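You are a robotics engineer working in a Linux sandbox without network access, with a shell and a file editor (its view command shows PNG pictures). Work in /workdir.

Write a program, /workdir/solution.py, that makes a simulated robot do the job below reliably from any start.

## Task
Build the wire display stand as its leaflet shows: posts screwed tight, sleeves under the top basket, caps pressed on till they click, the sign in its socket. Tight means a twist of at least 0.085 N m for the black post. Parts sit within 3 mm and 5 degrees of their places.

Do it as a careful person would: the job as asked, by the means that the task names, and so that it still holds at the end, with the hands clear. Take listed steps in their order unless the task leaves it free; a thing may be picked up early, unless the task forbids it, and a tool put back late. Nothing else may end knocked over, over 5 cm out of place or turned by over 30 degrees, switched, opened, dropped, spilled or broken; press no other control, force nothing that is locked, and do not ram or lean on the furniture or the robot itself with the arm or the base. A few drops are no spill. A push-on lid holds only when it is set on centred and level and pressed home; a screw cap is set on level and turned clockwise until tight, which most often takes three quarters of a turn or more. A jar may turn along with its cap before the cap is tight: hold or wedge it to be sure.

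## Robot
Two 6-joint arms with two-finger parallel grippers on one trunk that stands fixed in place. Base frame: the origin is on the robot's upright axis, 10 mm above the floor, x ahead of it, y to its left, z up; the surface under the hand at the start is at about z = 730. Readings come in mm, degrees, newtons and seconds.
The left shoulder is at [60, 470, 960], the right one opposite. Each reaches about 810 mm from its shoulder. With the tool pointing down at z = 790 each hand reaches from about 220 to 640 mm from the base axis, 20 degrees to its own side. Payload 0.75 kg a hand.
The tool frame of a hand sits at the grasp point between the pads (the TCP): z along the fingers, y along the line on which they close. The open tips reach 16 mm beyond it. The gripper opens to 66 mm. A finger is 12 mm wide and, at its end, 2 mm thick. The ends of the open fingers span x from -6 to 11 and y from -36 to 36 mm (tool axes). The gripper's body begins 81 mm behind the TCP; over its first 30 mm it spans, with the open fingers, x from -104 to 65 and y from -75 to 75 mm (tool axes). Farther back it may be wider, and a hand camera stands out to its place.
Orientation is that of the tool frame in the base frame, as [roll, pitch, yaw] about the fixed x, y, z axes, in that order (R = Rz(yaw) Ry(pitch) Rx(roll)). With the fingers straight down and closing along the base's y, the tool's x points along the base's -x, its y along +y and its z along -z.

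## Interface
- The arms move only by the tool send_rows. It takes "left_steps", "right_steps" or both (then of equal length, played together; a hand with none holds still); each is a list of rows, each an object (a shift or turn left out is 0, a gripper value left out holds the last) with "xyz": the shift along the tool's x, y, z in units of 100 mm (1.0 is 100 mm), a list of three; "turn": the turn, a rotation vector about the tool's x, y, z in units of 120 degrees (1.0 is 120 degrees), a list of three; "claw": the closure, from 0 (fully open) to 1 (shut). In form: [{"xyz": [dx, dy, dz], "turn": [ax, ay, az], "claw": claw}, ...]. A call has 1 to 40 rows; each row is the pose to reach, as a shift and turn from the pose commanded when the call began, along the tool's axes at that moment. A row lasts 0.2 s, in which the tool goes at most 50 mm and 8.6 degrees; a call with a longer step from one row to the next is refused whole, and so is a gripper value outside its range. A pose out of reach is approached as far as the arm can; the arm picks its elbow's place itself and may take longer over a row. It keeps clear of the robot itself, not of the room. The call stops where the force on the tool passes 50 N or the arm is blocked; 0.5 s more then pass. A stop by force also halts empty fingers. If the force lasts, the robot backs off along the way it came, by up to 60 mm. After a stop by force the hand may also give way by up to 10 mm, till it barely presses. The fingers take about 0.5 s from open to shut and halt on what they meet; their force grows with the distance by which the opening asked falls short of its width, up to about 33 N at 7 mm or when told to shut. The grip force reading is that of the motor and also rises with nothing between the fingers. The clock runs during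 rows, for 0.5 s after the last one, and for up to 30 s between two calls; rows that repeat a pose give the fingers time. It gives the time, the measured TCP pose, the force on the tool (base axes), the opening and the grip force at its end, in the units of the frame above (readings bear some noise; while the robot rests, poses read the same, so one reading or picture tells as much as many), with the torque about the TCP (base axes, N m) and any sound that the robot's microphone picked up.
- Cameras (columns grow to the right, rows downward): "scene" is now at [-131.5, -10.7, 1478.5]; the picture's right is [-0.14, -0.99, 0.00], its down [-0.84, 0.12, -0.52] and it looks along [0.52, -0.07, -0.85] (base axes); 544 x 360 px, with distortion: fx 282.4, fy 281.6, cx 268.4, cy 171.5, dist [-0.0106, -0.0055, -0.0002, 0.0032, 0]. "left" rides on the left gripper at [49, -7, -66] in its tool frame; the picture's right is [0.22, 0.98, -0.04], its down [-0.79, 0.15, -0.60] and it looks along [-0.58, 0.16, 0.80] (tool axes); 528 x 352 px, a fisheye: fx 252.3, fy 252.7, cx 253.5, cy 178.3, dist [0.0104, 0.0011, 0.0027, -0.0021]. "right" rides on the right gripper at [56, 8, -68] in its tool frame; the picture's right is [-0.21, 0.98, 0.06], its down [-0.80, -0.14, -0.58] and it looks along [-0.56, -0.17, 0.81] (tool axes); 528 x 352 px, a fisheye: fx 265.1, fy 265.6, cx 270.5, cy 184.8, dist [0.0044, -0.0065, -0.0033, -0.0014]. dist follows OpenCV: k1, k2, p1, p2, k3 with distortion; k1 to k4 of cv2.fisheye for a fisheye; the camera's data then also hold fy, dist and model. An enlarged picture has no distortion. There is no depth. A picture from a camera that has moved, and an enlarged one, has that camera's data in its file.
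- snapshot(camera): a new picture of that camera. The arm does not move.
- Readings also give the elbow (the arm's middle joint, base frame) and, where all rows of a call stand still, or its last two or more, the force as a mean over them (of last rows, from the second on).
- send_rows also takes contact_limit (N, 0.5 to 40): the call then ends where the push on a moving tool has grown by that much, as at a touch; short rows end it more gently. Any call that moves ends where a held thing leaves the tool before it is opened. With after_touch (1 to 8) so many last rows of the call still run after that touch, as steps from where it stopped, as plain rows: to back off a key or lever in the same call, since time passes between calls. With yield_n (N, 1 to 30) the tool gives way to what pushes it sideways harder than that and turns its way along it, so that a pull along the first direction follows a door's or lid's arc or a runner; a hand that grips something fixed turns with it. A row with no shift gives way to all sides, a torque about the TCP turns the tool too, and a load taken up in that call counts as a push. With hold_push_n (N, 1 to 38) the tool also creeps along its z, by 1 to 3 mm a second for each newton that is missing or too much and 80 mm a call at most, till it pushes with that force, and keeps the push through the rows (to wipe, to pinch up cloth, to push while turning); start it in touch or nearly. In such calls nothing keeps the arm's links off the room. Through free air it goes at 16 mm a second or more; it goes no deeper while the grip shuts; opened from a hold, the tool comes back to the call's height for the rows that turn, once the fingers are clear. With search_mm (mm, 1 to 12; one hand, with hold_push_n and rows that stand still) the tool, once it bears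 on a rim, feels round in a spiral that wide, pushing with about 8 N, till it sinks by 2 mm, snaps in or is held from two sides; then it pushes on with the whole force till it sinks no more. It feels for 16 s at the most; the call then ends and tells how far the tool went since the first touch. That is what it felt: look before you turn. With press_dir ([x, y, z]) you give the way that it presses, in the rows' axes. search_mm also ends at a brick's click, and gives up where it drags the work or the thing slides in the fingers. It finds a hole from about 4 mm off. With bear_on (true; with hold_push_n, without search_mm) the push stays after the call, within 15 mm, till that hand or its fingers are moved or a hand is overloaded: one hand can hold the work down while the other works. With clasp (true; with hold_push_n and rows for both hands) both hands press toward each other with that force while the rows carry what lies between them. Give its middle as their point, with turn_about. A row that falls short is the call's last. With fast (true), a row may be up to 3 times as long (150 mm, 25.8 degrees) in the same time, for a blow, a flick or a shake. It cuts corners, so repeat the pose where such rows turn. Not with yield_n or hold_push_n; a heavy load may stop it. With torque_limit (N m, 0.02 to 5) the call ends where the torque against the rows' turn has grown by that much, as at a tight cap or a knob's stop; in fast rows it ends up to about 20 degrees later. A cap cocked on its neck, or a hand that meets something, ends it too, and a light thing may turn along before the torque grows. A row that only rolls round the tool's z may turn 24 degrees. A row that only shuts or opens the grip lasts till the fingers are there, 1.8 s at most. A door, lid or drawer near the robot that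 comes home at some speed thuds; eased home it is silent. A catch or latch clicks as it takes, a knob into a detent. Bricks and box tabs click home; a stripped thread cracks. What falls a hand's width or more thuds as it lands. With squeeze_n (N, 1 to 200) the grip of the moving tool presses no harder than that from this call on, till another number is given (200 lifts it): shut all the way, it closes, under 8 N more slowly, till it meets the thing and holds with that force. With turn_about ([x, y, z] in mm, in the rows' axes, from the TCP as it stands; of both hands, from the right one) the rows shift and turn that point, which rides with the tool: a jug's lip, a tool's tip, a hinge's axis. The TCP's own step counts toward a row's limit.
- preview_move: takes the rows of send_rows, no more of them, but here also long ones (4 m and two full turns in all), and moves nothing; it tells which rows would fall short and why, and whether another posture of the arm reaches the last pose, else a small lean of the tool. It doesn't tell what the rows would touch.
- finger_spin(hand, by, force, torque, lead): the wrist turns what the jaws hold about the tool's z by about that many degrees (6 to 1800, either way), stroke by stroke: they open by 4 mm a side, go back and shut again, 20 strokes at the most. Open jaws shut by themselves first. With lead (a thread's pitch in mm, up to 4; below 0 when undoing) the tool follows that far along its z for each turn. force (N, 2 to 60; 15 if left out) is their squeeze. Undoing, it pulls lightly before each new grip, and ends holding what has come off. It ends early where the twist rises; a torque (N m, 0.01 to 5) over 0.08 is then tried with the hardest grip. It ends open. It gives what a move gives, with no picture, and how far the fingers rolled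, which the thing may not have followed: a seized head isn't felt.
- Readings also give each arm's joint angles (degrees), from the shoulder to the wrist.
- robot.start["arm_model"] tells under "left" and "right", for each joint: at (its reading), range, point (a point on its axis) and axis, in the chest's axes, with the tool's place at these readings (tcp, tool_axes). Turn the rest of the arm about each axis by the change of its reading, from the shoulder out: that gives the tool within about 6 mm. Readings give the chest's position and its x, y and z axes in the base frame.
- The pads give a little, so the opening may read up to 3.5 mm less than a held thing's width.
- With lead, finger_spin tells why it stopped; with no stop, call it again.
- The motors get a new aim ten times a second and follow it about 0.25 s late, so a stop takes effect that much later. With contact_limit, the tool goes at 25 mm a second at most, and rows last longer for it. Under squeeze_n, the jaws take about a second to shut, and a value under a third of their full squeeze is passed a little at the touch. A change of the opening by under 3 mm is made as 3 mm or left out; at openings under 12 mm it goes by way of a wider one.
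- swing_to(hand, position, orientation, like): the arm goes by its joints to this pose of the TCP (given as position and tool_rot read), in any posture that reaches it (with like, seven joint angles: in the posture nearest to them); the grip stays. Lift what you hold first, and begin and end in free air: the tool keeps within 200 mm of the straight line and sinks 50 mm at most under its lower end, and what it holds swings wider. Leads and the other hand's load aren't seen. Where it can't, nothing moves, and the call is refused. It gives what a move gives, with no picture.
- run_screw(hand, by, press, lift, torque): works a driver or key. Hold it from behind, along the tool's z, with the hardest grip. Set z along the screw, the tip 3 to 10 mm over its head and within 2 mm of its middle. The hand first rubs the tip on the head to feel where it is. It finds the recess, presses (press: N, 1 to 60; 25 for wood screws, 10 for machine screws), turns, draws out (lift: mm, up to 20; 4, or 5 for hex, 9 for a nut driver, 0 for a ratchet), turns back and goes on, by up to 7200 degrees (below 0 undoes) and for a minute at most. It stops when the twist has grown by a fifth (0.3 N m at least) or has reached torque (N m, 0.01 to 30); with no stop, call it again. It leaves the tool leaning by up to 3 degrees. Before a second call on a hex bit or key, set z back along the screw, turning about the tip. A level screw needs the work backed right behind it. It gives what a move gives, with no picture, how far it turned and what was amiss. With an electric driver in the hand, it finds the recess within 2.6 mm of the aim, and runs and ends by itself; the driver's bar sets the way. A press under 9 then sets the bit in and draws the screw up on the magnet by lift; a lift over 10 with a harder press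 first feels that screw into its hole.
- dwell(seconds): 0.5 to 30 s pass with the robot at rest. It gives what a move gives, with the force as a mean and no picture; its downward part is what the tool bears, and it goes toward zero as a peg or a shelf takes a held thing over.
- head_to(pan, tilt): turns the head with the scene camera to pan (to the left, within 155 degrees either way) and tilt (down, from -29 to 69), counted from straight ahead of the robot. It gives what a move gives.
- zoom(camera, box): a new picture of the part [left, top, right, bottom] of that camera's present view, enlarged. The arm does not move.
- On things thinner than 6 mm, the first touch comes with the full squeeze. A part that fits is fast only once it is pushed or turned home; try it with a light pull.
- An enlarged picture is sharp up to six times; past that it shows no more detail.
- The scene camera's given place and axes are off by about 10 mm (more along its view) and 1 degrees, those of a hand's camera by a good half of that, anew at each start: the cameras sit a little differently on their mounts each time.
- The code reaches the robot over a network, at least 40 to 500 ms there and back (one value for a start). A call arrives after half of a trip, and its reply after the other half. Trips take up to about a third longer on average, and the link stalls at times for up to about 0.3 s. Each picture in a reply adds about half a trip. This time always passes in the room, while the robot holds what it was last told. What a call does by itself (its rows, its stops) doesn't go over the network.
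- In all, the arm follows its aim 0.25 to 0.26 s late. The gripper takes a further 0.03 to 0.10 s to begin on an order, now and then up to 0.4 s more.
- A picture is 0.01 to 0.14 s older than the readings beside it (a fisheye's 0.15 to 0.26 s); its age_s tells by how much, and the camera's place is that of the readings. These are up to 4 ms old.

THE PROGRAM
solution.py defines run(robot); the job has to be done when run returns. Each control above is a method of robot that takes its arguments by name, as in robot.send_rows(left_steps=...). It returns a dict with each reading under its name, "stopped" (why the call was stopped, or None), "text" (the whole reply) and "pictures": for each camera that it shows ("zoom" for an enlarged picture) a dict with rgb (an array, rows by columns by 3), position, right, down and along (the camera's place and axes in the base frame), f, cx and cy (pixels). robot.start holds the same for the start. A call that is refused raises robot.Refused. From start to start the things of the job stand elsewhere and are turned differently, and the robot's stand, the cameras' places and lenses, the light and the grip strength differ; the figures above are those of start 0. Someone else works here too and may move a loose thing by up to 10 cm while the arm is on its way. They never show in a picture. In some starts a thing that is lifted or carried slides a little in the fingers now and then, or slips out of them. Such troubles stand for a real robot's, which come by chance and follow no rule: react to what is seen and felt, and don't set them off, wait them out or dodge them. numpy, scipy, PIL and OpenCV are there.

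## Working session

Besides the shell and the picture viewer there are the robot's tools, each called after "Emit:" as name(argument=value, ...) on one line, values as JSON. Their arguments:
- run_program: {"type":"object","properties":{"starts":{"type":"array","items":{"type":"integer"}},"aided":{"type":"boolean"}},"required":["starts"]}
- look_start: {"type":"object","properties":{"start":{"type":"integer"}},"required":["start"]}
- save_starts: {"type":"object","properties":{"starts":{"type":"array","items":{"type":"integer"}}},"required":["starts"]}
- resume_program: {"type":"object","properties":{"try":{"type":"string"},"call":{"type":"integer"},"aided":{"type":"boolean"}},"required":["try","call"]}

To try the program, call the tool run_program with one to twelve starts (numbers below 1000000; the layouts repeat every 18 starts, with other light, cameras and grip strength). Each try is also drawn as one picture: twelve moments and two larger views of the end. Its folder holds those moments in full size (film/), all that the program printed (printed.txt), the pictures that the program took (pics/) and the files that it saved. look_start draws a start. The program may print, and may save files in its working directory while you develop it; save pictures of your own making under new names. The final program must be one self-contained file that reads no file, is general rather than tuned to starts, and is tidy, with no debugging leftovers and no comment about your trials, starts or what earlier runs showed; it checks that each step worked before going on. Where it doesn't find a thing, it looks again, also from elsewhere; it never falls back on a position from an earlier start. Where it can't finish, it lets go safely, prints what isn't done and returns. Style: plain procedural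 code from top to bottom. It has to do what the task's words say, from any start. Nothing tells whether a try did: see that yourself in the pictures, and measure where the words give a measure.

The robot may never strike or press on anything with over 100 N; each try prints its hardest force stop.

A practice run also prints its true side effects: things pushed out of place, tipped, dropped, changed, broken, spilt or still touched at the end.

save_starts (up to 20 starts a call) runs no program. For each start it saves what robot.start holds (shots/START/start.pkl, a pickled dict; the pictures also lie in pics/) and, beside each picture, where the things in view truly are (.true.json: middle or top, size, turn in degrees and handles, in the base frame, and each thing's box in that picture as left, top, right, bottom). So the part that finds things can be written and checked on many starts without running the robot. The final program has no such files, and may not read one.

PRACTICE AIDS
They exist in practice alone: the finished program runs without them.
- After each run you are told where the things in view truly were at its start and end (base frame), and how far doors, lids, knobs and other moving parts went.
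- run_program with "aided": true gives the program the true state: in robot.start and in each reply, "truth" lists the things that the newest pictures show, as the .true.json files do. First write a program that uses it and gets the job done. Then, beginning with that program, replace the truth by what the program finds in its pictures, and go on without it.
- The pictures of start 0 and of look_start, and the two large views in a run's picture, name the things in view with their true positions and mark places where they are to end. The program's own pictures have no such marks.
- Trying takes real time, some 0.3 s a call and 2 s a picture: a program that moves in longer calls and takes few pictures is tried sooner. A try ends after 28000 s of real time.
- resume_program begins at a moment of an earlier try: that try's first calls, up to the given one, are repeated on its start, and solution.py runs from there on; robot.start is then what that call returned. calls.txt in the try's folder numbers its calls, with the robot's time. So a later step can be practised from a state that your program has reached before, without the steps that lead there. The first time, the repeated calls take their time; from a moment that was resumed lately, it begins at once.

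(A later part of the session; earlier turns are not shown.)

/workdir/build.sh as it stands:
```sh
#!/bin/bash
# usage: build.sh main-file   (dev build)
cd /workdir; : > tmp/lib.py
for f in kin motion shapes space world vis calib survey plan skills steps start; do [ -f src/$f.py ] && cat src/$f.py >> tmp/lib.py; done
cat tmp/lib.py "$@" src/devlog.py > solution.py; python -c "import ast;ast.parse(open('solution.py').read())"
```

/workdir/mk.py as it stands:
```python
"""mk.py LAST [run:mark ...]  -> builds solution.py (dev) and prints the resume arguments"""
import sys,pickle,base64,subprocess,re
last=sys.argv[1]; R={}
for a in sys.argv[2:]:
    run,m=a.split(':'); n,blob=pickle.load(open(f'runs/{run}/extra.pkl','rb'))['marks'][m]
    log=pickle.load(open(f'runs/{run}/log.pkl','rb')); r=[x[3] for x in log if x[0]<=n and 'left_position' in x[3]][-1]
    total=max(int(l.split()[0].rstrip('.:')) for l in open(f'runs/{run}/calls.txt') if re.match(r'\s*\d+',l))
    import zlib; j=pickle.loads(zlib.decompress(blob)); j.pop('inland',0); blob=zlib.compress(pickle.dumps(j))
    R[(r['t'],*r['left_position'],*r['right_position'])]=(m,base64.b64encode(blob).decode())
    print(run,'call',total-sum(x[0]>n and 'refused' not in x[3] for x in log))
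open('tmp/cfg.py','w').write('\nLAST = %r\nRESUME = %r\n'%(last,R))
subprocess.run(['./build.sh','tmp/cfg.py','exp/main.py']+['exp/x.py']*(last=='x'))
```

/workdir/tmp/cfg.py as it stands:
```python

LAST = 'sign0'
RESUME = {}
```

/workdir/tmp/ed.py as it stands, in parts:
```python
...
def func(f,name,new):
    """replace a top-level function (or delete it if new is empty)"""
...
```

```bash
cd /workdir; cat src/skills.py
```

```text
# ---------------------------------------------------------------- measuring things close to the hands

def set_pose(job, thing, frame):
    """Note a thing's new pose; the parts that are on the base go along with it."""
    if thing is job["base"]:
        for part in job["things"]:
            if part["state"] in ("parked", "placed", "seated", "fitted") and part is not thing:
                part["pose"] = frame @ inverse(thing["pose"]) @ part["pose"]
        if thing["state"] == "fitted":
            job["work"] = frame
    thing["pose"] = frame


def unsettle(thing, degrees, millimetres, about=None):
    """Allow for a thing having turned and shifted a little, in its own axes or in the given ones."""
    thing["doubt"] = thing["doubt"] + doubt_of(degrees, millimetres, np.eye(4) if about is None else inverse(about) @ thing["pose"])


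def is_good(fit):
    return fit["share"] > 0.42 and fit["count"] > 20


def fits_of(job, pics, thing):
    """Fit a thing to each picture. If one of them shows it badly, see whether it has slipped or been pushed."""
    tries = []
    if thing["state"] == "held":
        about, levels = thing["pose"] @ inverse(thing["held"]), ((0.7, 0.6), (4.0, 3.0), ((3, 14, 3), (8, 1, 8)))
    else:
        about, levels = pics[0]["tool"], ((0.08, 0.5), (0.8, 2.5))
    for degrees, millimetres in levels:
        unsettle(thing, degrees, millimetres, about)
        if tries and thing["kind"] in WANTED and thing["state"] != "held":
            unsettle(thing, 8.0 if thing["kind"] in ("sleeve", "cap") else 2.0, 1.0)
        fits = [measure(job, pic, thing, thing["doubt"] + (j > 0) * doubt_of(0.25, 1.2, inverse(pic["pose"]) @ thing["pose"]))
                for j, pic in enumerate(pics)]
        tries.append((sum(fit["share"] for fit in fits) - 0.12 * len(tries), fits, thing["doubt"]))
        if all(fit["share"] > 0.95 - 0.2 * len(tries) or not fit["count"] for fit in fits) and any(map(is_good, fits)):
            break
    _, fits, thing["doubt"] = max(tries, key=lambda one: one[0])
    return fits


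def observe(job, pics, things):
    """Fit things to pictures; all cameras but the first may be a little off. Tells which things were seen."""
    cameras = [np.linalg.inv(doubt_of(0.25, 1.2)) * (1 if j else 1e4) for j in range(len(pics))]
    fits = [fits_of(job, pics, thing) for thing in things]
    normal = block_diag(*[np.linalg.inv(thing["doubt"]) for thing in things], *cameras)
    pull, seen = np.zeros(len(normal)), np.zeros(len(things), bool)
    for j, pic in enumerate(pics):
        for i, thing in enumerate(things):
            frame, fit = inverse(pic["pose"]) @ thing["pose"], fits[i][j]
            change = inverse(thing["pose"]) @ fit["pose"]
            note(job, "  fit", pic["n"], thing["kind"], fit["share"], int(fit["count"]), vector_of(change[:3, :3]), change[:3, 3])  #dev
            if is_good(fit):
                slopes = np.zeros((6, len(normal)))
                slopes[:, 6 * i:][:, :6], slopes[:, 6 * (len(things) + j):][:, :6] = np.eye(6), -motion_in(frame)
                depth = np.append(ORIGIN, inverse(frame)[:3, 3]) * (0.015 if thing["kind"] in ("sleeve", "cap") else 0.004)
                told = np.linalg.inv(4 * np.linalg.inv(fit["told"] + 1e-4 * np.eye(6)) + doubt_of(0.03, 0.1) + np.outer(depth, depth))
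                normal += slopes.T @ told @ slopes
                error = np.append(vector_of(change[:3, :3]), change[:3, 3])
                pull += slopes.T @ told @ error
                seen[i] |= fit["sure"]
    doubt = np.linalg.inv(normal)
    frames = [thing["pose"] @ pose(rot_of(step[:3]), step[3:]) for thing, step in zip(things, (doubt @ pull).reshape(-1, 6))]
    for thing, frame in zip(things, frames):
        set_pose(job, thing, frame)
    for i, thing in enumerate(things):
        thing.update(pose=frames[i] if seen[i] else thing["pose"], doubt=doubt[6 * i:, 6 * i:][:6, :6])
        for hand in HANDS:
            if job[hand]["load"] is thing:
                thing["held"] = inverse(true_tool(job, hand)) @ thing["pose"]
    return seen


def carried(job, hand):
    """What a hand holds, with its pose brought up to date."""
    thing = job[hand]["load"]
    if thing:
        thing["pose"] = true_tool(job, hand) @ thing["held"]
    return thing


def look(job, hands, things, points):
    """Measure things in new pictures, enlarged round the given points."""
    pics = [take_picture(job, hand, points) for hand in hands]
    for hand in HANDS:
        carried(job, hand)
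    return observe(job, pics, things)


def close_distances(points):
    return np.array([130, 170, 220, 300]) + length(np.ptp(points, axis=0)) / 3


def inspect(job, hand, things):
    """Turn a hand's camera on some things and measure them. Tells whether all were seen."""
    points = np.vstack([outer_points(job, thing) for thing in things])
    set_grip(job, hand, FULL_OPENING)
    face(job, hand, points.mean(0), close_distances(points), things=things)
    return look(job, [hand], things, points).all()


def around(frame, *half):
    return apply(frame, grid(*[(-size, size) for size in half]))


# ---------------------------------------------------------------- taking things and setting them down

THICKNESS = {"post": 15.9, "sleeve": 21.2, "cap": 21.6, "sign": 4.0, "base": 3.6, "basket": 3.6}


def is_gripping(job, hand, kind):
    return job[hand]["width"] > max(THICKNESS[kind] * job["scale"] - 4, 1.0)


def check_grip(job, hand):
    kind = job[hand]["load"]["kind"]
    if not is_gripping(job, hand, kind):
        raise Trouble("the %s has slipped from the %s hand" % (kind, hand))


def slide_to(job, hand, tool, step=5.0):
    if not glide(job, hand, tool, step):
        raise Trouble("the %s hand was stopped" % hand)


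def pose_above(job, hand, tool, least):
    """The tool's pose lifted as far as is easy, and at least by the given height if the arm can."""
    tools = shift(np.outer(least + np.array([30, 20, 10, 0, -5, -10]), UP)) @ tool
    q = joints_for(hand, tools)
    if np.isnan(q).all():
        raise Trouble("the %s hand cannot reach far enough" % hand)
    easy = (q[:, 2] > 30) & (clearance(job, hand, q, hand_balls(job, hand), obstacles(job)) > 6)
    return tools[np.argmax((easy | (np.arange(6) > 2)) & ~np.isnan(q[:, 0]))]


def come_above(job, hand, tool, least):
    travel(job, hand, joints_for(hand, pose_above(job, hand, tool, least)))


def rise(job, hand, least):
    """Lift a hand straight up from its work, leaning it a little if it must."""
    tool = true_tool(job, hand)
    try:
        goal = pose_above(job, hand, tool, least)
    except Trouble:
        goal = shift(least * UP) @ tool
    slide_to(job, hand, goal, 6.0)


def close_in(job, hand, thing, tool, lift):
    """Bring open fingers down round a thing, looking on the way. Returns the tool's pose, fitted to the thing."""
    pads = pads_of(thing["kind"])
    spot, planned = apply(inverse(thing["pose"]) @ tool, pads), thing["pose"]
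    any_turn_fits = thing["kind"] in ROUND and abs(planned[2, 2]) > 0.7
    come_above(job, hand, tool, lift)
    for height in (0.9 * LIFT[thing["kind"]], 0.0):
        if not look(job, [hand], [thing], outer_points(job, thing))[0] and not height and thing["kind"] != "sign":
            raise Trouble("the %s is not where it was" % thing["kind"])
        turn = rot_z(0.0 if any_turn_fits else pose_gap(thing["pose"], planned)[5])
        goal = pose(turn @ tool[:3, :3], apply(thing["pose"], spot)) @ shift(-pads)
        tips = apply(goal, grid((-3, 8), np.array([-0.5, 0.5]) * OPENING[thing["kind"]], (16,)))
        goal[2, 3] += max(np.max(job["table"] + BOARD_TOP * (off_board(job, tips) < -3) - tips[:, 2]) + 0.5, 0) * (not any_turn_fits)
        if height:
            slide_to(job, hand, shift(height * UP) @ goal)
    settle(job, hand, shift(0.85 * LIFT[thing["kind"]] * UP) @ goal, pads, 2.0, 5.0)
    slide_to(job, hand, goal, 4.0)
    gap = settle(job, hand, goal, pads, 1.2)
    note(job, "close in", thing["kind"], gap)  #dev
    if length(gap * [1, 1, 0.7 if thing["kind"] in ("base", "post") else 1]) > 3.5:
        raise Trouble("the %s hand does not get round the %s" % (hand, thing["kind"]))
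    return goal


def grip(job, hand, thing, goal):
    """Shut the fingers on a thing, and note how it should now lie between them."""
    pads = pads_of(thing["kind"])
    off = (apply(inverse(true_tool(job, hand)) @ goal, pads) - pads) * [1, 0, 1]
    if set_grip(job, hand, 0.0) > THICKNESS[thing["kind"]] * job["scale"] + 3 or not is_gripping(job, hand, thing["kind"]):
        raise Trouble("the %s hand does not get hold of the %s (%.1f mm)" % (hand, thing["kind"], job[hand]["width"]))
    held = shift(off - pads) @ inverse(goal) @ thing["pose"]
    axis, kept = (held[:3, 1], [0, 1, 0]) if thing["kind"] == "sign" else (held[:3, 2], [1, thing["kind"] not in ROUND, 1])
    squared = rot_of(np.degrees(np.cross(axis, unit(axis * kept))))
    thing.update(state="held", held=pose(squared, pads) @ held)
    thing["doubt"] = doubt_of((1.0, 2.0, 1.0), (1.2, 0.7, 1.2), shift(-pads) @ thing["held"])
    job[hand]["load"] = thing
    note(job, "grip", hand, thing["kind"], job[hand]["width"], off)  #dev


def take_hold(job, hand, thing, tool):
    job["at hand"], thing["home"] = thing, thing["pose"]
    park(job, OTHER[hand])
    set_grip(job, hand, OPENING[thing["kind"]])
    unsettle(thing, (2.5, 2.5, 1.5) if thing["kind"] in WANTED else (0.5, 0.5, 1.0), (3, 3, 1.5))
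    grip(job, hand, thing, close_in(job, hand, thing, tool, lift_of(job, thing["kind"], thing["pose"])))


def take(job, hand, thing, tool):
    lift = lift_of(job, thing["kind"], thing["pose"])
    take_hold(job, hand, thing, tool)
    rise(job, hand, lift)
    check_grip(job, hand)


def let_go(job, hand, state):
    thing = job[hand]["load"]
    set_pose(job, thing, true_tool(job, hand) @ thing["held"])
    thing["state"] = state
    job[hand]["load"] = None
    set_grip(job, hand, OPENING[thing["kind"]])


def pass_on(job, giver, onward):
    """Hand the load to the other hand."""
    taker, thing = OTHER[giver], job[giver]["load"]
    kind = thing["kind"]
    cost, giving, taking = plan_passing(job, kind, giver, thing["held"][None], onward, obstacles(job))[0]
    if cost == np.inf:
        raise Trouble("the %s cannot be handed over" % kind)
    park(job, taker)
    set_grip(job, taker, OPENING[kind])
    travel(job, giver, joints_for(giver, giving))
    settle(job, giver, giving, within=2.0, height=2.0)
    check_grip(job, giver)
    thing["pose"] = giving @ thing["held"]
    unsettle(thing, 2.5, 2.0, giving)
    goal = close_in(job, taker, thing, taking, LIFT[kind])
    grip(job, taker, thing, goal)
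    job[giver]["load"] = None
    set_grip(job, giver, OPENING[kind])
    slide_to(job, giver, shift(LIFT[kind] * UP) @ true_tool(job, giver))
    check_grip(job, taker)


def leaving_costs(job, hand, frames, lift, prisms):
    """The twins of these poses, and the cost of leaving the load at each as the hand holds it."""
    thing = job[hand]["load"]
    twins = (frames[..., None, :, :] @ twins_of(thing["kind"])).reshape(-1, 4, 4)
    return twins, stance_costs(job, hand, thing["kind"], twins, thing["held"], lift - 8, prisms, -3.0)


def stance_for(job, hand, frames, lift, prisms):
    """The twin of these poses in which the hand can best leave its load."""
    twins, costs = leaving_costs(job, hand, frames, lift, prisms)
    if costs.min(initial=np.inf) == np.inf:
        raise Trouble("the %s hand cannot set the %s down as it holds it" % (hand, job[hand]["load"]["kind"]))
    return twins[np.argmin(costs + variety(job, len(costs)))]


def put(job, hand, spots):
    """Set the load down, the basket on the base and any other on the table, and see where it stands."""
    thing, base = job[hand]["load"], job["base"]
    kind = thing["kind"]
    park(job, OTHER[hand])
    look(job, [hand], [thing], outer_points(job, carried(job, hand)))
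    place = inverse(base["pose"]) @ stance_for(job, hand, spots, LIFT[kind], obstacles(job))
    come_above(job, hand, base["pose"] @ place @ inverse(thing["held"]), LIFT[kind])
    check_grip(job, hand)
    things = [thing] + [base] * (kind == "basket")
    unsettle(base, (0.2, 0.2, 0.7), (2, 2, 1))
    if not look(job, [hand], things, outer_points(job, carried(job, hand)))[1:].all() and not job["attempt"]:
        raise Trouble("the base is not where it was")
    spot = base["pose"] @ place
    tool = spot @ inverse(thing["held"])
    slide_to(job, hand, shift(16 * UP) @ tool)
    settle(job, hand, shift(15 * UP) @ tool, within=2.0, height=4.0, tries=4)
    glide(job, hand, shift(-1.5 * UP) @ tool, 2.5, learn=False)
    let_go(job, hand, "parked" if kind == "basket" else "loose")
    thing.update(pose=spot, doubt=doubt_of((1.0, 1.0, 2.0), (3, 3, 1.5)))
    rise(job, hand, LIFT[kind])
    if not look(job, [hand], [thing], outer_points(job, thing))[0] and kind != "sign":
        raise Trouble("the %s does not stand where it was put" % kind)


def empty_hands(job):
    """Put down what a hand still holds."""
    for hand in HANDS:
        thing = job[hand]["load"]
        if thing and thing["kind"] in ROUND:
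            prisms = obstacles(job) + later_obstacles(job, thing["kind"])
            spots, room = table_spots(job, thing["kind"], grid(np.arange(320, 600, 28), np.arange(-400, 460, 28), (0,)), prisms)
            put(job, hand, spots[room > min(25, room.max() - 10)])
        elif thing:
            put(job, hand, job["base"]["pose"] @ job["parking"] if thing is job["basket"] else thing["home"])


def drag_by(job, thing, way):
    """Slide the board or the holder a little along the table, by a part that stands in it. Returns how far that part went."""
    kind = thing["kind"]
    tools = thing["pose"] @ twins_of(kind)[:, None] @ inverse(holds_of(job, kind)[0])
    costs = np.array([hold_costs(job, hand, kind, thing["pose"], obstacles(job, [thing]))
                      + hold_costs(job, hand, kind, shift(way) @ thing["pose"], obstacles(job, things_of(job, kind)))
                      - 12 * (tools[..., :3, 1] @ unit(way)) ** 2 for hand in HANDS])
    if costs.min() == np.inf:
        raise Trouble("no hand can push the %s aside" % kind)
    side, twin, hold = np.unravel_index(costs.argmin(), costs.shape)
    hand = HANDS[side]
    take_hold(job, hand, thing, tools[twin, hold])
    job[hand]["load"], thing["state"] = None, "loose"
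    start = true_tool(job, hand)
    glide(job, hand, shift(way + UP) @ start, 3.0, learn=False)
    settle(job, hand, shift(way + UP) @ start, within=2.5, height=3.0, tries=2)
    went = pose_gap(true_tool(job, hand), start)[:3] * [1, 1, 0]
    thing["pose"] = shift(went) @ thing["pose"]
    set_grip(job, hand, OPENING[kind])
    rise(job, hand, LIFT[kind])
    return went


# ---------------------------------------------------------------- putting parts on the stand

PROBE = {"post": 6.0, "sleeve": 6.0, "cap": 5.0, "basket": 8.0, "sign": 5.0}
SEARCH_STEP = {"post": 0.7, "sleeve": 0.55, "cap": 0.5, "basket": 1.0, "sign": 0.3}
LEVER = {"basket": 1.5, "sign": 0.15}
PROOF_TWIST = 0.095     # N m that a post has to stand; 0.085 are asked


def watch(job, hand, target, distances):
    """Bring a hand's camera to see the other hand's work from the side. Tells whether it found a place."""
    set_grip(job, hand, FULL_OPENING)
    q, cameras = viewpoints(job, hand, target, distances, (-60, -30, 0, 30, 60), 18.0, job["things"])
    if not len(q):
        return False
    worker = OTHER[hand]
    sight = np.linspace(target + 22 * unit(cameras - target), cameras, 24, axis=1)
    balls = placed_balls(true_tool(job, worker), hand_balls(job, worker, job[worker]["width"]))
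    blocked = np.minimum((length(sight[:, :, None] - balls[:, :3]) - balls[:, 3]).min((1, 2)),
                         ball_gaps(np.insert(sight[:, 2:], 3, 0.0, axis=-1), obstacles(job)).min(-1))
    ways = unit(cameras - target)
    own_way = unit(apply(true_tool(job, worker) @ job[worker]["mount"], ORIGIN) - target)
    cost = (length(cameras - target) / 80 + np.maximum(14 - blocked, 0) / 4 + 2 * (ways @ own_way) ** 2
            + 6 * (ways[:, 2] - 0.6) ** 2 + posture_cost(q) / 4 + askance_cost(cameras, [carried(job, worker)]))
    travel(job, hand, q[np.argmin(cost + variety(job, len(q)))])
    return True


def insert(job, hand, corner=0):
    """Lower the load onto its seat: at each rim line it up by sight, feel whether it sinks, and try close by till it does."""
    thing = job[hand]["load"]
    kind = thing["kind"]
    base, job["heard"] = job["basket" if kind == "sign" else "base"], ""
    rims = np.array([ENTRY[kind]] + [SLEEVE_TOP - FLANGE] * (kind == "basket")) * job["scale"]
    park(job, OTHER[hand])
    look(job, [hand], [thing], outer_points(job, carried(job, hand)))
    prisms = obstacles(job) if kind == "post" else later_obstacles(job, kind, (), corner if kind in ROUND else None)
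    check_grip(job, hand)
    place = inverse(base["pose"]) @ stance_for(job, hand, seat(job, kind, corner), rims[0] + LOOK_GAP, prisms)

    def tool_at(height, aside=(0, 0)):
        return base["pose"] @ shift([*aside, height]) @ place @ inverse(thing["held"])

    def offset():
        return apply(inverse(base["pose"]) @ true_tool(job, hand) @ thing["held"], ORIGIN) - place[:3, 3]

    def see():
        size = {"basket": (120, 70, 25), "sign": (45, 10, 40), "post": (25, 25, 60)}.get(kind, (18, 18, 45))
        if not look(job, eyes, [thing, base], around(base["pose"] @ place @ shift(rims[0] * UP), *size)).all():
            raise Trouble("the %s or the stand is not to be seen where it should be" % kind)

    def sinks(rim, aside):
        check_grip(job, hand)
        see()
        mouth = thing["held"][:3, 3]
        glide(job, hand, tool_at(rim + 3.5, aside), 3.0, mouth)
        if kind not in ROUND:
            see()
        settle(job, hand, tool_at(rim + 3, aside), mouth, 0.7 * SEARCH_STEP[kind], 1.2, 8, LEVER.get(kind, 0.0))
        before = offset() - rim * UP  #dev
        nudge(job, hand, pose_gap(tool_at(rim - PROBE[kind], aside), true_tool(job, hand), mouth), mouth, LEVER.get(kind, 0.0), False, 4)
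        note(job, "probe", kind, attempt, before, offset() - rim * UP, job[hand]["force"])  #dev
        if offset()[2] < rim - 0.5 * PROBE[kind]:
            see()
            note(job, "seen", offset() - rim * UP, pose_gap(thing["pose"], base["pose"] @ place)[3:])  #dev
        return offset()[2] < rim - 0.5 * PROBE[kind] and length(offset()[:2]) < 5

    come_above(job, hand, tool_at(rims[0]), LOOK_GAP)
    distances = (260, 300, 340) if kind == "basket" else (130, 160, 200, 250, 300)
    eyes = [hand] + [OTHER[hand]] * watch(job, OTHER[hand], apply(base["pose"] @ place, rims[0] * UP), distances)
    unsettle(base, (0.2, 0.2, 0.7), (2, 2, 1))
    see()
    glide(job, hand, tool_at(rims[0] + LOOK_GAP - 3), 3.0)
    for rim in rims:
        for attempt in range(16):
            aside = SEARCH_STEP[kind] * np.sqrt(max(attempt - 1, 0) * (1 + job["attempt"] % 2)) * rot_z(137.5 * attempt)[:2, 0]
            if sinks(rim, aside):
                break
            glide(job, hand, shift((rim + 10 - offset()[2]) * UP) @ true_tool(job, hand), 4.0, learn=False)
        else:
            raise Trouble("the %s does not go onto its seat" % kind)
    if kind not in ("post", "cap"):
        glide(job, hand, tool_at(-1, aside), 2.5, thing["held"][:3, 3], learn=False)
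        note(job, "down", offset(), job[hand]["force"])  #dev
    let_go(job, hand, "placed")
    thing["corner"] = corner
    rise(job, hand, max(LIFT[kind] - 14, rims[0]) + 10)
    thing["doubt"] = doubt_of(1.5, (1.0, 1.0, 2.0))
    unsettle(base, (0.1, 0.1, 0.5), (1.5, 1.5, 0.5))
    see()
    note(job, "placed", kind, seat_error(job, thing))  #dev


def seat_error(job, thing):
    """How far a part stands beside and above its seat, and how far it leans."""
    frame = inverse(seat(job, thing["kind"], thing["corner"])) @ thing["pose"]
    return np.array([length(frame[:2, 3]), frame[2, 3], tilt_of(frame)])


def sits_right(job, thing, proud=0.0):
    """Whether a part is seen on its seat, or no more above it than one that is not yet home."""
    beside, above, lean = seat_error(job, thing)
    return beside < 3.0 and -4.0 < above < proud + 3.0 and lean < 4.0


def nearer_hand(job, thing):
    """The empty hand whose shoulder is nearer to a thing; the other one is drawn back."""
    hand = min(HANDS, key=lambda hand: (bool(job[hand]["load"]), length(thing["pose"][:3, 3] - SHOULDER[hand])))
    park(job, OTHER[hand])
    return hand


def is_on_seat(job, thing, proud=0.0):
    """Whether a part sits right; where the last look says no, a closer one decides."""
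    if sits_right(job, thing, proud):
        return True
    unsettle(thing, 1.0, 2.0)
    unsettle(job["base"], (0.2, 0.2, 0.7), (2, 2, 1))
    seen = inspect(job, nearer_hand(job, thing), [thing, job["base"]])
    note(job, "second look", thing["kind"], seen, seat_error(job, thing))  #dev
    return seen and sits_right(job, thing, proud)


def roll(job, hand, degrees, step, **options):
    """Turn the hand about its fingers, clockwise as it looks. Tells whether it went all the way."""
    turns = np.linspace(0, SIDE[hand] * degrees, 1 + int(np.ceil(abs(degrees) / step + 1e-9)))[1:]
    return play(job, hand, job[hand]["aim"] + np.outer(turns, np.eye(6)[5]), **options)


def screw_in(job, post):
    """Turn a post down its stud, stroke by stroke, till it takes well over the twist that is asked."""
    hand, base = nearer_hand(job, post), job["base"]
    pads = UP * PAD_DEPTH["post"]

    def grasp():
        return upright_over(hand, seat(job, "post", post["corner"]) @ shift(UP * (GRASP_HEIGHT["post"] * job["scale"] + 2))) @ shift(-pads)

    set_grip(job, hand, 30.0)
    come_above(job, hand, grasp(), 30.0)
    down = False
    for stroke in range(12):
        unsettle(base, (0.1, 0.1, 1.0), (1.5, 1.5, 0.7), post["pose"])
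        if not look(job, [hand], [base], outer_points(job, base))[0] and not stroke:
            raise Trouble("the stand is not where it was")
        if not stroke:
            settle(job, hand, shift(27 * UP) @ grasp(), pads, 2.5, 5.0)
            slide_to(job, hand, grasp(), 4.0)
        roll(job, hand, (-25 if down else -138) - SIDE[hand] * job[hand]["q"][5], 22.0)
        gap = settle(job, hand, pose(true_tool(job, hand)[:3, :3], grasp()[:3, 3]), within=1.0, height=2.0)
        if length(gap) > 6 or not 0.7 < set_grip(job, hand, 0.0) / THICKNESS["post"] / job["scale"] < 1.15:
            raise Trouble("the post is not between the fingers")
        free = roll(job, hand, 50, 2.5, torque_limit=PROOF_TWIST) if down else roll(job, hand, 270, 6.9, torque_limit=0.08)
        twists = [job[hand]["torque"][2]]
        while not free and len(twists) < 6 and min(twists[-2:]) < 0.17:
            roll(job, hand, 2.5, 1.0)
            twists.append(job[hand]["torque"][2])
        note(job, "stroke", stroke, gap, free, job[hand]["q"][5], np.array(twists), pose_gap(grasp(), true_tool(job, hand))[:3])  #dev
        set_grip(job, hand, 28.0)
        if not free and (down or min(twists[-2:]) > 0.17):
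            break
        down = not free
    else:
        raise Trouble("the post does not get tight")
    rise(job, hand, 30.0)
    unsettle(base, (0.1, 0.1, 2.5), (1.5, 1.5, 0.5), post["pose"])
    post.update(pose=seat(job, "post", post["corner"]) @ shift(UP), doubt=doubt_of(0.5, (1.5, 1.5, 2.0)))
    roll(job, hand, -SIDE[hand] * job[hand]["q"][5] + 0.1, 22.0)
    look(job, [hand], [post, base], around(post["pose"] @ shift(45 * UP), 30, 30, 100))
    note(job, "screwed", seat_error(job, post))  #dev


def press_home(job, cap):
    """Press a cap with the shut fingertips, harder and harder, till it clicks."""
    hand, base = nearer_hand(job, cap), job["base"]
    tips = np.array([2.5, 0.0, 16.0])

    def tool_at(gap):
        upright = pose(base["pose"][:3, :3], apply(cap["pose"], UP * (CAP_TOP * job["scale"] + gap)))
        return upright_over(hand, upright) @ shift(-tips)

    set_grip(job, hand, OPENING["cap"])
    come_above(job, hand, tool_at(0), 14.0)
    unsettle(base, (0.1, 0.1, 0.5), (1.5, 1.5, 1.0))
    unsettle(cap, 0.5, 1.2)
    if not look(job, [hand], [cap, base], around(cap["pose"], 35, 35, 35))[0]:
        raise Trouble("the cap is not on its post")
    set_grip(job, hand, 0.0)
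    slide_to(job, hand, tool_at(4), 3.0)
    settle(job, hand, tool_at(3), tips, 1.0)
    glide(job, hand, tool_at(-1), 1.5, tips, learn=False)
    touch, q = job[hand]["aim"], true_joints(job, hand)
    for force in (10, 16, 22, 28, 34, 40, 46, 52):
        job[hand]["push"] = force
        done = play(job, hand, np.linspace(job[hand]["aim"], command_for(job, hand, q, np.eye(6)[1]), 4)[1:])
        clicked = "snap" in job["heard"] or "click" in job["heard"]
        note(job, "press", force, pose_gap(true_tool(job, hand), tool_at(0), tips)[:3], job[hand]["force"], clicked)  #dev
        if clicked or not done:
            break
    job[hand]["push"] = 0.0
    play(job, hand, np.linspace(job[hand]["aim"], touch, 6)[1:])
    rise(job, hand, 25.0)
    set_grip(job, hand, OPENING["cap"])
    cap.update(pose=seat(job, "cap", cap["corner"]) @ shift(UP), doubt=doubt_of(1.0, (1.5, 1.5, 3.0)))
    if not look(job, [hand], [cap, base], around(cap["pose"], 35, 35, 35))[0]:
        raise Trouble("the cap is not on its post")
    note(job, "pressed", seat_error(job, cap))  #dev
    if not clicked and job["attempt"] < 3:
        raise Trouble("the cap does not click")
    if not clicked:
        job["unsure"].append("a cap was pressed as hard as the arm can, but no click was heard")
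```

```bash
cd /workdir; ./build.sh; cat > tmp/names.py <<'EOF'
"""undefined names / unused top-level names / call arity in a file"""
import ast,sys,builtins,symtable
src=open(sys.argv[1]).read(); tree=ast.parse(src)
top=symtable.symtable(src,'f','exec')
defined={s.get_name() for s in top.get_symbols() if s.is_assigned() or s.is_imported() or s.is_namespace()}
used=set()
def walk(t):
    for s in t.get_symbols():
        if s.is_referenced() and (s.is_global() or t is top):
            used.add(s.get_name())
            if s.get_name() not in defined and not hasattr(builtins,s.get_name()): print('undefined',s.get_name(),'in',t.get_name())
        if t is not top and t.get_type()=='function' and s.is_local() and not s.is_referenced() and s.get_name()!='_':
            def inner(u): return any((x.get_name()==s.get_name() and x.is_free()) for c in u.get_children() for x in c.get_symbols())
            if not inner(t) and not s.get_name().startswith('.'): print('unused local',s.get_name(),'in',t.get_name())
    for c in t.get_children(): walk(c)
walk(top)
print('unused top:',sorted(defined-used))
fs={n.name:n for n in tree.body if isinstance(n,ast.FunctionDef)}
names=[n.name for n in tree.body if isinstance(n,ast.FunctionDef)]
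print('dups',[n for n in set(names) if names.count(n)>1])
for f in fs.values():
    loc={a.arg for a in f.args.args}|{n.id for n in ast.walk(f) if isinstance(n,ast.Name) and isinstance(n.ctx,ast.Store)}
    for n in ast.walk(f):
        if isinstance(n,ast.Call) and isinstance(n.func,ast.Name) and n.func.id in fs:
            if n.func.id in loc: print('shadow',n.func.id,'in',f.name); continue
            g=fs[n.func.id].args
            if any(isinstance(a,ast.Starred) for a in n.args): continue
            P=[a.arg for a in g.args]; need=P[:len(P)-len(g.defaults)]; kw=[k.arg for k in n.keywords]
            if (len(n.args)>len(P) and not g.vararg) or any(k and k not in P+[a.arg for a in g.kwonlyargs] for k in kw if not g.kwarg) or (None not in kw and any(p not in kw for p in need[len(n.args):])): print('arity',n.func.id,'in',f.name,n.lineno)
EOF
python tmp/names.py tmp/lib.py; python mk.py sign0
```

```text
undefined note in play
unused local profile in lathe
unused local xs in wire_shelf
unused local ys in wire_shelf
unused local middle in box_edges
unused local half in box_edges
unused local kinds in things_of
unused local states in in_state
unused local job in clearance
unused local side in hidden_pixels
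unused local own in visible_outline
unused local distance in measure
unused local points in search_shelf
unused local lines in search_shelf
undefined note in find_shelves
undefined note in calibrate
undefined note in find_kind
undefined note in map_fixtures
undefined note in survey
unused local corner in later_obstacles
unused local job in least_costs
unused local kind in least_costs
unused local frames in least_costs
unused local prisms in least_costs
unused local step in least_costs
unused local job in upright_costs
unused local base in upright_costs
unused local tops in upright_costs
unused local job in fits_of
undefined note in observe
unused local points in look
undefined note in close_in
undefined note in grip
undefined note in insert
undefined note in sinks
undefined note in is_on_seat
undefined note in screw_in
undefined note in press_home
unused local found in find_shelf
undefined note in find_shelf
undefined note in identify
undefined note in shift_board
undefined note in move_parts
unused local gap in lambda
undefined note in drag_base
undefined note in lay_out_parts
unused local done in fetch
undefined note in fetch
undefined mark in fit_part
undefined trace in succeeds
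undefined mark in carry_out
undefined NAMES in carry_out
unused top: ['fit_part', 'points_at_height', 'run']
dups []
```

Emit:
run_program(starts=[72,73,74,80,85,86], aided=true)

```text
start 72: the program ran to its end; ended at 606 s after 463 calls; force stops 0; side effects: none; picture: runs/042_start72/film.png
truly, at the start (base frame, mm): stand base middle [617.0, 105.0, 762.0], turned -95.0 degrees; top basket middle [435.0, 87.0, 742.0], turned -96.0 degrees; price sign middle [579.0, -163.0, 771.0], turned -92.0 degrees; tapered sleeve middle [393.0, -237.0, 743.0], turned 59.0 degrees; tapered sleeve middle [489.0, -248.0, 743.0], turned 120.0 degrees; tapered sleeve middle [657.0, -82.0, 743.0], turned -72.0 degrees; tapered sleeve middle [653.0, -168.0, 743.0], turned -88.0 degrees; black post middle [475.0, 332.0, 806.0], turned 163.0 degrees; post cap middle [369.0, -109.0, 738.0], turned 70.0 degrees; black post middle [525.0, 315.0, 806.0], turned -45.0 degrees; post cap middle [382.0, -177.0, 738.0], turned 98.0 degrees; black post middle [575.0, 298.0, 806.0], turned -35.0 degrees; post cap middle [317.0, 27.0, 738.0], turned 90.0 degrees; black post middle [625.0, 280.0, 806.0], turned -4.0 degrees; post cap middle [490.0, -79.0, 738.0], turned 46.0 degrees; post holder middle [550.0, 306.0, 746.0], turned -109.0 degrees
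truly, at the end (base frame, mm): stand base middle [618.0, 106.0, 762.0], turned -95.0 degrees; top basket middle [599.0, 108.0, 782.0], turned -5.0 degrees; price sign middle [578.0, -166.0, 771.0], turned -92.0 degrees; tapered sleeve middle [489.0, -248.0, 743.0], turned 120.0 degrees; tapered sleeve middle [331.0, 187.0, 743.0], turned -38.0 degrees; tapered sleeve middle [653.0, -168.0, 743.0], turned -88.0 degrees; black post middle [475.0, 332.0, 806.0], turned 163.0 degrees; black post middle [525.0, 315.0, 806.0], turned -45.0 degrees; post cap middle [471.0, -165.0, 742.0], turned 73.0 degrees; black post middle [575.0, 298.0, 806.0], turned -35.0 degrees; post cap middle [317.0, 27.0, 738.0], turned 90.0 degrees; black post middle [625.0, 280.0, 806.0], turned -4.0 degrees; post cap middle [375.0, 382.0, 738.0], turned 77.0 degrees; desk lamp middle [553.0, -450.0, 1118.0], turned -54.0 degrees; red tray middle [394.0, 521.0, 737.0], turned -120.0 degrees; post holder middle [550.0, 306.0, 746.0], turned -109.0 degrees
truly, parts that move: desk lamp switch slides from 0 (shut) to 2 (open) mm: -0 at the start, -0 to -0 on the way, -0 at the end
Setback: the right hand does not get round the base.
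Setback: the right hand does not get round the base.
Setback: the base is nowhere to be seen.
Setback: the right hand does not get hold of the base (9.5 mm).
Setback: the base cannot be slid to its work place.
Setback: the base cannot be slid to its work place.
undone: bring the base to the work place []
real 623 s, cpu 76 s

start 73: the program ran to its end; ended at 3191 s after 2467 calls; force stops 0; side effects: rack sign was dropped, not set down; picture: runs/042_start73/film.png
truly, at the start (base frame, mm): stand base middle [626.0, 73.0, 767.0], turned -102.0 degrees; top basket middle [462.0, 99.0, 746.0], turned -101.0 degrees; price sign middle [552.0, -181.0, 776.0], turned -109.0 degrees; tapered sleeve middle [440.0, -232.0, 747.0], turned 57.0 degrees; tapered sleeve middle [702.0, -142.0, 747.0], turned -108.0 degrees; tapered sleeve middle [621.0, -171.0, 747.0], turned -23.0 degrees; tapered sleeve middle [358.0, -43.0, 747.0], turned -133.0 degrees; black post middle [454.0, 291.0, 811.0], turned -5.0 degrees; post cap middle [513.0, -205.0, 746.0], turned -127.0 degrees; black post middle [505.0, 308.0, 811.0], turned 137.0 degrees; post cap middle [517.0, -164.0, 746.0], turned -52.0 degrees; black post middle [555.0, 325.0, 811.0], turned -111.0 degrees; post cap middle [347.0, -237.0, 743.0], turned 103.0 degrees; black post middle [606.0, 342.0, 811.0], turned 62.0 degrees; post cap middle [361.0, -202.0, 743.0], turned 51.0 degrees; cork parts board middle [477.0, -154.0, 744.0], turned -109.0 degrees
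truly, at the end (base frame, mm): stand base middle [414.0, 37.0, 767.0], turned -98.0 degrees; top basket middle [414.0, 38.0, 901.0], turned -98.0 degrees; price sign middle [557.0, 26.0, 737.0], turned 71.0 degrees; tapered sleeve middle [342.0, -61.0, 899.0], turned 45.0 degrees; tapered sleeve middle [370.0, 151.0, 899.0], turned -62.0 degrees; tapered sleeve middle [486.0, 136.0, 899.0], turned -127.0 degrees; black post middle [342.0, -61.0, 864.0], turned -60.0 degrees; post cap middle [485.0, 135.0, 935.0], turned -58.0 degrees; black post middle [370.0, 150.0, 864.0], turned 106.0 degrees; post cap middle [457.0, -77.0, 935.0], turned 24.0 degrees; black post middle [485.0, 135.0, 864.0], turned -162.0 degrees; post cap middle [370.0, 150.0, 935.0], turned -74.0 degrees; black post middle [457.0, -77.0, 864.0], turned -7.0 degrees; post cap middle [342.0, -61.0, 935.0], turned 53.0 degrees; post holder middle [530.0, 317.0, 750.0], turned -71.0 degrees; desk lamp middle [591.0, -442.0, 1123.0], turned -106.0 degrees
truly, parts that move: desk lamp switch slides from 0 (shut) to 2 (open) mm: -0 at the start, -0 to -0 on the way, -0 at the end; ink pad lid turns from 0 (shut) to 175 (open) degrees: -0 at the start, -0 to -0 on the way, -0 at the end
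Setback: the sleeve is not where it was.
Setback: the right arm finds no clear way.
Setback: the sign or the stand is not to be seen where it should be.
Setback: the sign is nowhere to be seen.
Setback: the sign is nowhere to be seen.
Setback: the sign is nowhere to be seen.
Setback: the sign is nowhere to be seen.
Setback: the sign is nowhere to be seen.
RuntimeError: too many troubles
real 3436 s, cpu 344 s

start 74: the program ran to its end; ended at 1566 s after 904 calls; force stops 0; side effects: none; picture: runs/042_start74/film.png
truly, at the start (base frame, mm): stand base middle [644.0, 149.0, 769.0], turned -80.0 degrees; top basket middle [458.0, 157.0, 748.0], turned -90.0 degrees; price sign middle [548.0, -42.0, 777.0], turned -78.0 degrees; tapered sleeve middle [324.0, 61.0, 749.0], turned 34.0 degrees; tapered sleeve middle [314.0, -127.0, 749.0], turned -161.0 degrees; tapered sleeve middle [422.0, -174.0, 749.0], turned -42.0 degrees; tapered sleeve middle [530.0, -142.0, 749.0], turned 17.0 degrees; black post middle [511.0, 418.0, 814.0], turned 32.0 degrees; post cap middle [341.0, -87.0, 744.0], turned 177.0 degrees; black post middle [562.0, 401.0, 814.0], turned -151.0 degrees; black post middle [614.0, 384.0, 814.0], turned -13.0 degrees; post cap middle [356.0, -166.0, 744.0], turned -5.0 degrees; black post middle [666.0, 368.0, 814.0], turned 30.0 degrees; post cap middle [665.0, -146.0, 744.0], turned -178.0 degrees; cork parts board middle [469.0, -59.0, 745.0], turned -78.0 degrees; post holder middle [588.0, 393.0, 752.0], turned -108.0 degrees
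truly, at the end (base frame, mm): stand base middle [644.0, 149.0, 769.0], turned -80.0 degrees; top basket middle [626.0, 145.0, 789.0], turned -169.0 degrees; price sign middle [509.0, -51.0, 777.0], turned -77.0 degrees; tapered sleeve middle [324.0, 61.0, 749.0], turned 34.0 degrees; tapered sleeve middle [343.0, 8.0, 749.0], turned -151.0 degrees; tapered sleeve middle [422.0, -174.0, 749.0], turned -42.0 degrees; tapered sleeve middle [530.0, -142.0, 749.0], turned 17.0 degrees; black post middle [511.0, 418.0, 814.0], turned 32.0 degrees; post cap middle [398.0, 21.0, 744.0], turned 163.0 degrees; black post middle [562.0, 401.0, 814.0], turned -151.0 degrees; post cap middle [619.0, -55.0, 744.0], turned -50.0 degrees; black post middle [614.0, 384.0, 814.0], turned -13.0 degrees; post cap middle [356.0, -166.0, 744.0], turned -5.0 degrees; black post middle [666.0, 368.0, 814.0], turned 30.0 degrees; post cap middle [665.0, -146.0, 744.0], turned -178.0 degrees; cork parts board middle [429.0, -70.0, 745.0], turned -77.0 degrees
truly, parts that move: desk lamp switch slides from 0 (shut) to 2 (open) mm: -0 at the start, -0 to -0 on the way, -0 at the end
Setback: not all the parts are to be seen.
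Setback: not all the parts are to be seen.
Setback: not all the parts are to be seen.
Setback: not all the parts are to be seen.
Setback: not all the parts are to be seen.
Setback: no hand can move the sleeve as it has to.
Setback: no hand can move the sleeve as it has to.
Setback: no hand can move the sleeve as it has to.
RuntimeError: too many troubles
real 1425 s, cpu 257 s

start 80: the program ran to its end; ended at 602 s after 378 calls; force stops 0; side effects: none; picture: runs/042_start80/film.png
truly, at the start (base frame, mm): stand base middle [624.0, -133.0, 774.0], turned -98.0 degrees; top basket middle [451.0, -103.0, 753.0], turned -94.0 degrees; price sign middle [555.0, -322.0, 782.0], turned -98.0 degrees; tapered sleeve middle [342.0, -285.0, 754.0], turned 75.0 degrees; tapered sleeve middle [489.0, -424.0, 754.0], turned 49.0 degrees; tapered sleeve middle [653.0, -294.0, 754.0], turned 147.0 degrees; tapered sleeve middle [643.0, -354.0, 754.0], turned 114.0 degrees; black post middle [444.0, 98.0, 817.0], turned -13.0 degrees; post cap middle [562.0, -371.0, 753.0], turned -111.0 degrees; black post middle [495.0, 86.0, 817.0], turned -84.0 degrees; post cap middle [344.0, -398.0, 749.0], turned -33.0 degrees; black post middle [546.0, 74.0, 817.0], turned -103.0 degrees; post cap middle [348.0, -140.0, 749.0], turned -101.0 degrees; black post middle [597.0, 62.0, 817.0], turned 24.0 degrees; post cap middle [559.0, -432.0, 749.0], turned -43.0 degrees; cork parts board middle [479.0, -311.0, 750.0], turned -98.0 degrees
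truly, at the end (base frame, mm): stand base middle [624.0, -133.0, 774.0], turned -98.0 degrees; top basket middle [451.0, -103.0, 753.0], turned -94.0 degrees; price sign middle [555.0, -322.0, 782.0], turned -98.0 degrees; tapered sleeve middle [342.0, -285.0, 754.0], turned 75.0 degrees; tapered sleeve middle [489.0, -424.0, 754.0], turned 49.0 degrees; tapered sleeve middle [653.0, -294.0, 754.0], turned 147.0 degrees; tapered sleeve middle [643.0, -354.0, 754.0], turned 114.0 degrees; black post middle [452.0, 136.0, 817.0], turned -24.0 degrees; post cap middle [562.0, -371.0, 753.0], turned -111.0 degrees; black post middle [499.0, 116.0, 817.0], turned -85.0 degrees; post cap middle [344.0, -398.0, 749.0], turned -33.0 degrees; black post middle [548.0, 94.0, 817.0], turned -114.0 degrees; post cap middle [348.0, -140.0, 749.0], turned -101.0 degrees; black post middle [596.0, 72.0, 817.0], turned 13.0 degrees; post cap middle [559.0, -432.0, 749.0], turned -43.0 degrees; red tray middle [447.0, 385.0, 748.0], turned -81.0 degrees
Setback: there is no place for the base where the hands reach all its corners.
Setback: there is no place for the base where the hands reach all its corners.
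Setback: there is no place for the base where the hands reach all its corners.
Setback: there is no place for the base where the hands reach all its corners.
Setback: there is no place for the base where the hands reach all its corners.
Setback: there is no place for the base where the hands reach all its corners.
undone: choose the work place []
real 626 s, cpu 146 s

start 85: the program ran to its end; ended at 332 s after 261 calls; force stops 0; side effects: none; picture: runs/042_start85/film.png
truly, at the start (base frame, mm): stand base middle [614.0, 131.0, 767.0], turned -88.0 degrees; top basket middle [449.0, 120.0, 746.0], turned -89.0 degrees; price sign middle [547.0, -102.0, 775.0], turned -94.0 degrees; tapered sleeve middle [658.0, -117.0, 747.0], turned 61.0 degrees; tapered sleeve middle [375.0, -113.0, 751.0], turned -173.0 degrees; tapered sleeve middle [319.0, -113.0, 747.0], turned 162.0 degrees; tapered sleeve middle [331.0, -196.0, 747.0], turned 105.0 degrees; black post middle [439.0, 399.0, 811.0], turned -174.0 degrees; post cap middle [502.0, -200.0, 742.0], turned 46.0 degrees; black post middle [484.0, 371.0, 811.0], turned 84.0 degrees; post cap middle [381.0, -170.0, 742.0], turned 165.0 degrees; black post middle [528.0, 342.0, 811.0], turned -141.0 degrees; post cap middle [440.0, -58.0, 746.0], turned 138.0 degrees; black post middle [573.0, 313.0, 811.0], turned 51.0 degrees; post cap middle [444.0, -124.0, 746.0], turned 173.0 degrees; post holder middle [506.0, 356.0, 750.0], turned -123.0 degrees
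truly, at the end (base frame, mm): stand base middle [461.0, 206.0, 767.0], turned -68.0 degrees; top basket middle [460.0, 190.0, 787.0], turned 33.0 degrees; price sign middle [547.0, -102.0, 775.0], turned -94.0 degrees; tapered sleeve middle [658.0, -117.0, 747.0], turned 61.0 degrees; tapered sleeve middle [375.0, -113.0, 751.0], turned -173.0 degrees; tapered sleeve middle [319.0, -113.0, 747.0], turned 162.0 degrees; black post middle [439.0, 399.0, 811.0], turned -174.0 degrees; post cap middle [502.0, -200.0, 742.0], turned 46.0 degrees; black post middle [484.0, 371.0, 811.0], turned 84.0 degrees; post cap middle [381.0, -170.0, 742.0], turned 165.0 degrees; black post middle [528.0, 342.0, 811.0], turned -141.0 degrees; post cap middle [440.0, -58.0, 746.0], turned 138.0 degrees; black post middle [573.0, 313.0, 811.0], turned 51.0 degrees; post cap middle [444.0, -124.0, 746.0], turned 173.0 degrees; desk lamp middle [507.0, -429.0, 1122.0], turned -136.0 degrees; desk lamp switch middle [523.0, -513.0, 916.0], slid to -0.0 (shut 0.0, open 2.0)
truly, parts that move: desk lamp switch slides from 0 (shut) to 2 (open) mm: -0 at the start, -0 to -0 on the way, -0 at the end
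Setback: the base is not where it was slid to.
Setback: the basket is nowhere to be seen.
Setback: the base is nowhere to be seen.
Setback: the basket is nowhere to be seen.
Setback: the basket is nowhere to be seen.
Setback: the base is nowhere to be seen.
undone: bring the base to the work place []
real 351 s, cpu 42 s

start 86: the program ran to its end; ended at 1229 s after 946 calls; force stops 0; side effects: none; picture: runs/042_start86/film.png
truly, at the start (base frame, mm): stand base middle [620.0, 67.0, 776.0], turned -92.0 degrees; top basket middle [452.0, 80.0, 755.0], turned -96.0 degrees; price sign middle [584.0, -141.0, 785.0], turned -83.0 degrees; tapered sleeve middle [345.0, -96.0, 756.0], turned -46.0 degrees; tapered sleeve middle [679.0, -180.0, 756.0], turned -23.0 degrees; tapered sleeve middle [613.0, -213.0, 756.0], turned 18.0 degrees; tapered sleeve middle [536.0, -252.0, 756.0], turned 31.0 degrees; black post middle [484.0, 317.0, 821.0], turned 78.0 degrees; post cap middle [355.0, -244.0, 751.0], turned -41.0 degrees; black post middle [537.0, 306.0, 821.0], turned 78.0 degrees; post cap middle [409.0, -175.0, 755.0], turned -123.0 degrees; black post middle [590.0, 294.0, 821.0], turned 78.0 degrees; post cap middle [622.0, -258.0, 751.0], turned 45.0 degrees; black post middle [644.0, 283.0, 821.0], turned 78.0 degrees; post cap middle [681.0, -116.0, 751.0], turned 80.0 degrees; cork parts board middle [504.0, -151.0, 752.0], turned -83.0 degrees
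truly, at the end (base frame, mm): stand base middle [422.0, 26.0, 776.0], turned -96.0 degrees; top basket middle [403.0, 30.0, 797.0], turned -6.0 degrees; price sign middle [584.0, -140.0, 785.0], turned -82.0 degrees; tapered sleeve middle [539.0, 419.0, 756.0], turned 4.0 degrees; tapered sleeve middle [679.0, -180.0, 756.0], turned -23.0 degrees; tapered sleeve middle [613.0, -213.0, 756.0], turned 18.0 degrees; black post middle [484.0, 317.0, 822.0], turned 78.0 degrees; black post middle [537.0, 305.0, 822.0], turned 78.0 degrees; post cap middle [409.0, -180.0, 755.0], turned -121.0 degrees; black post middle [590.0, 294.0, 822.0], turned 78.0 degrees; black post middle [466.0, -1.0, 809.0], turned 121.0 degrees; desk lamp middle [524.0, -414.0, 1131.0], turned -108.0 degrees; desk lamp switch middle [578.0, -480.0, 925.0], slid to -0.0 (shut 0.0, open 2.0); post holder middle [564.0, 300.0, 759.0], turned -102.0 degrees; cork parts board middle [503.0, -154.0, 752.0], turned -82.0 degrees; red tray middle [461.0, 561.0, 749.0], turned -117.0 degrees
truly, parts that move: desk lamp switch slides from 0 (shut) to 2 (open) mm: -0 at the start, -0 to -0 on the way, -0 at the end
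Setback: the post is not between the fingers.
Setback: no hand can move the post as it has to.
Setback: no hand can move the post as it has to.
Setback: the post is not where it was.
Setback: no hand can move the post as it has to.
Setback: no hand can move the post as it has to.
undone: fit post 1 []
real 1280 s, cpu 210 s
```

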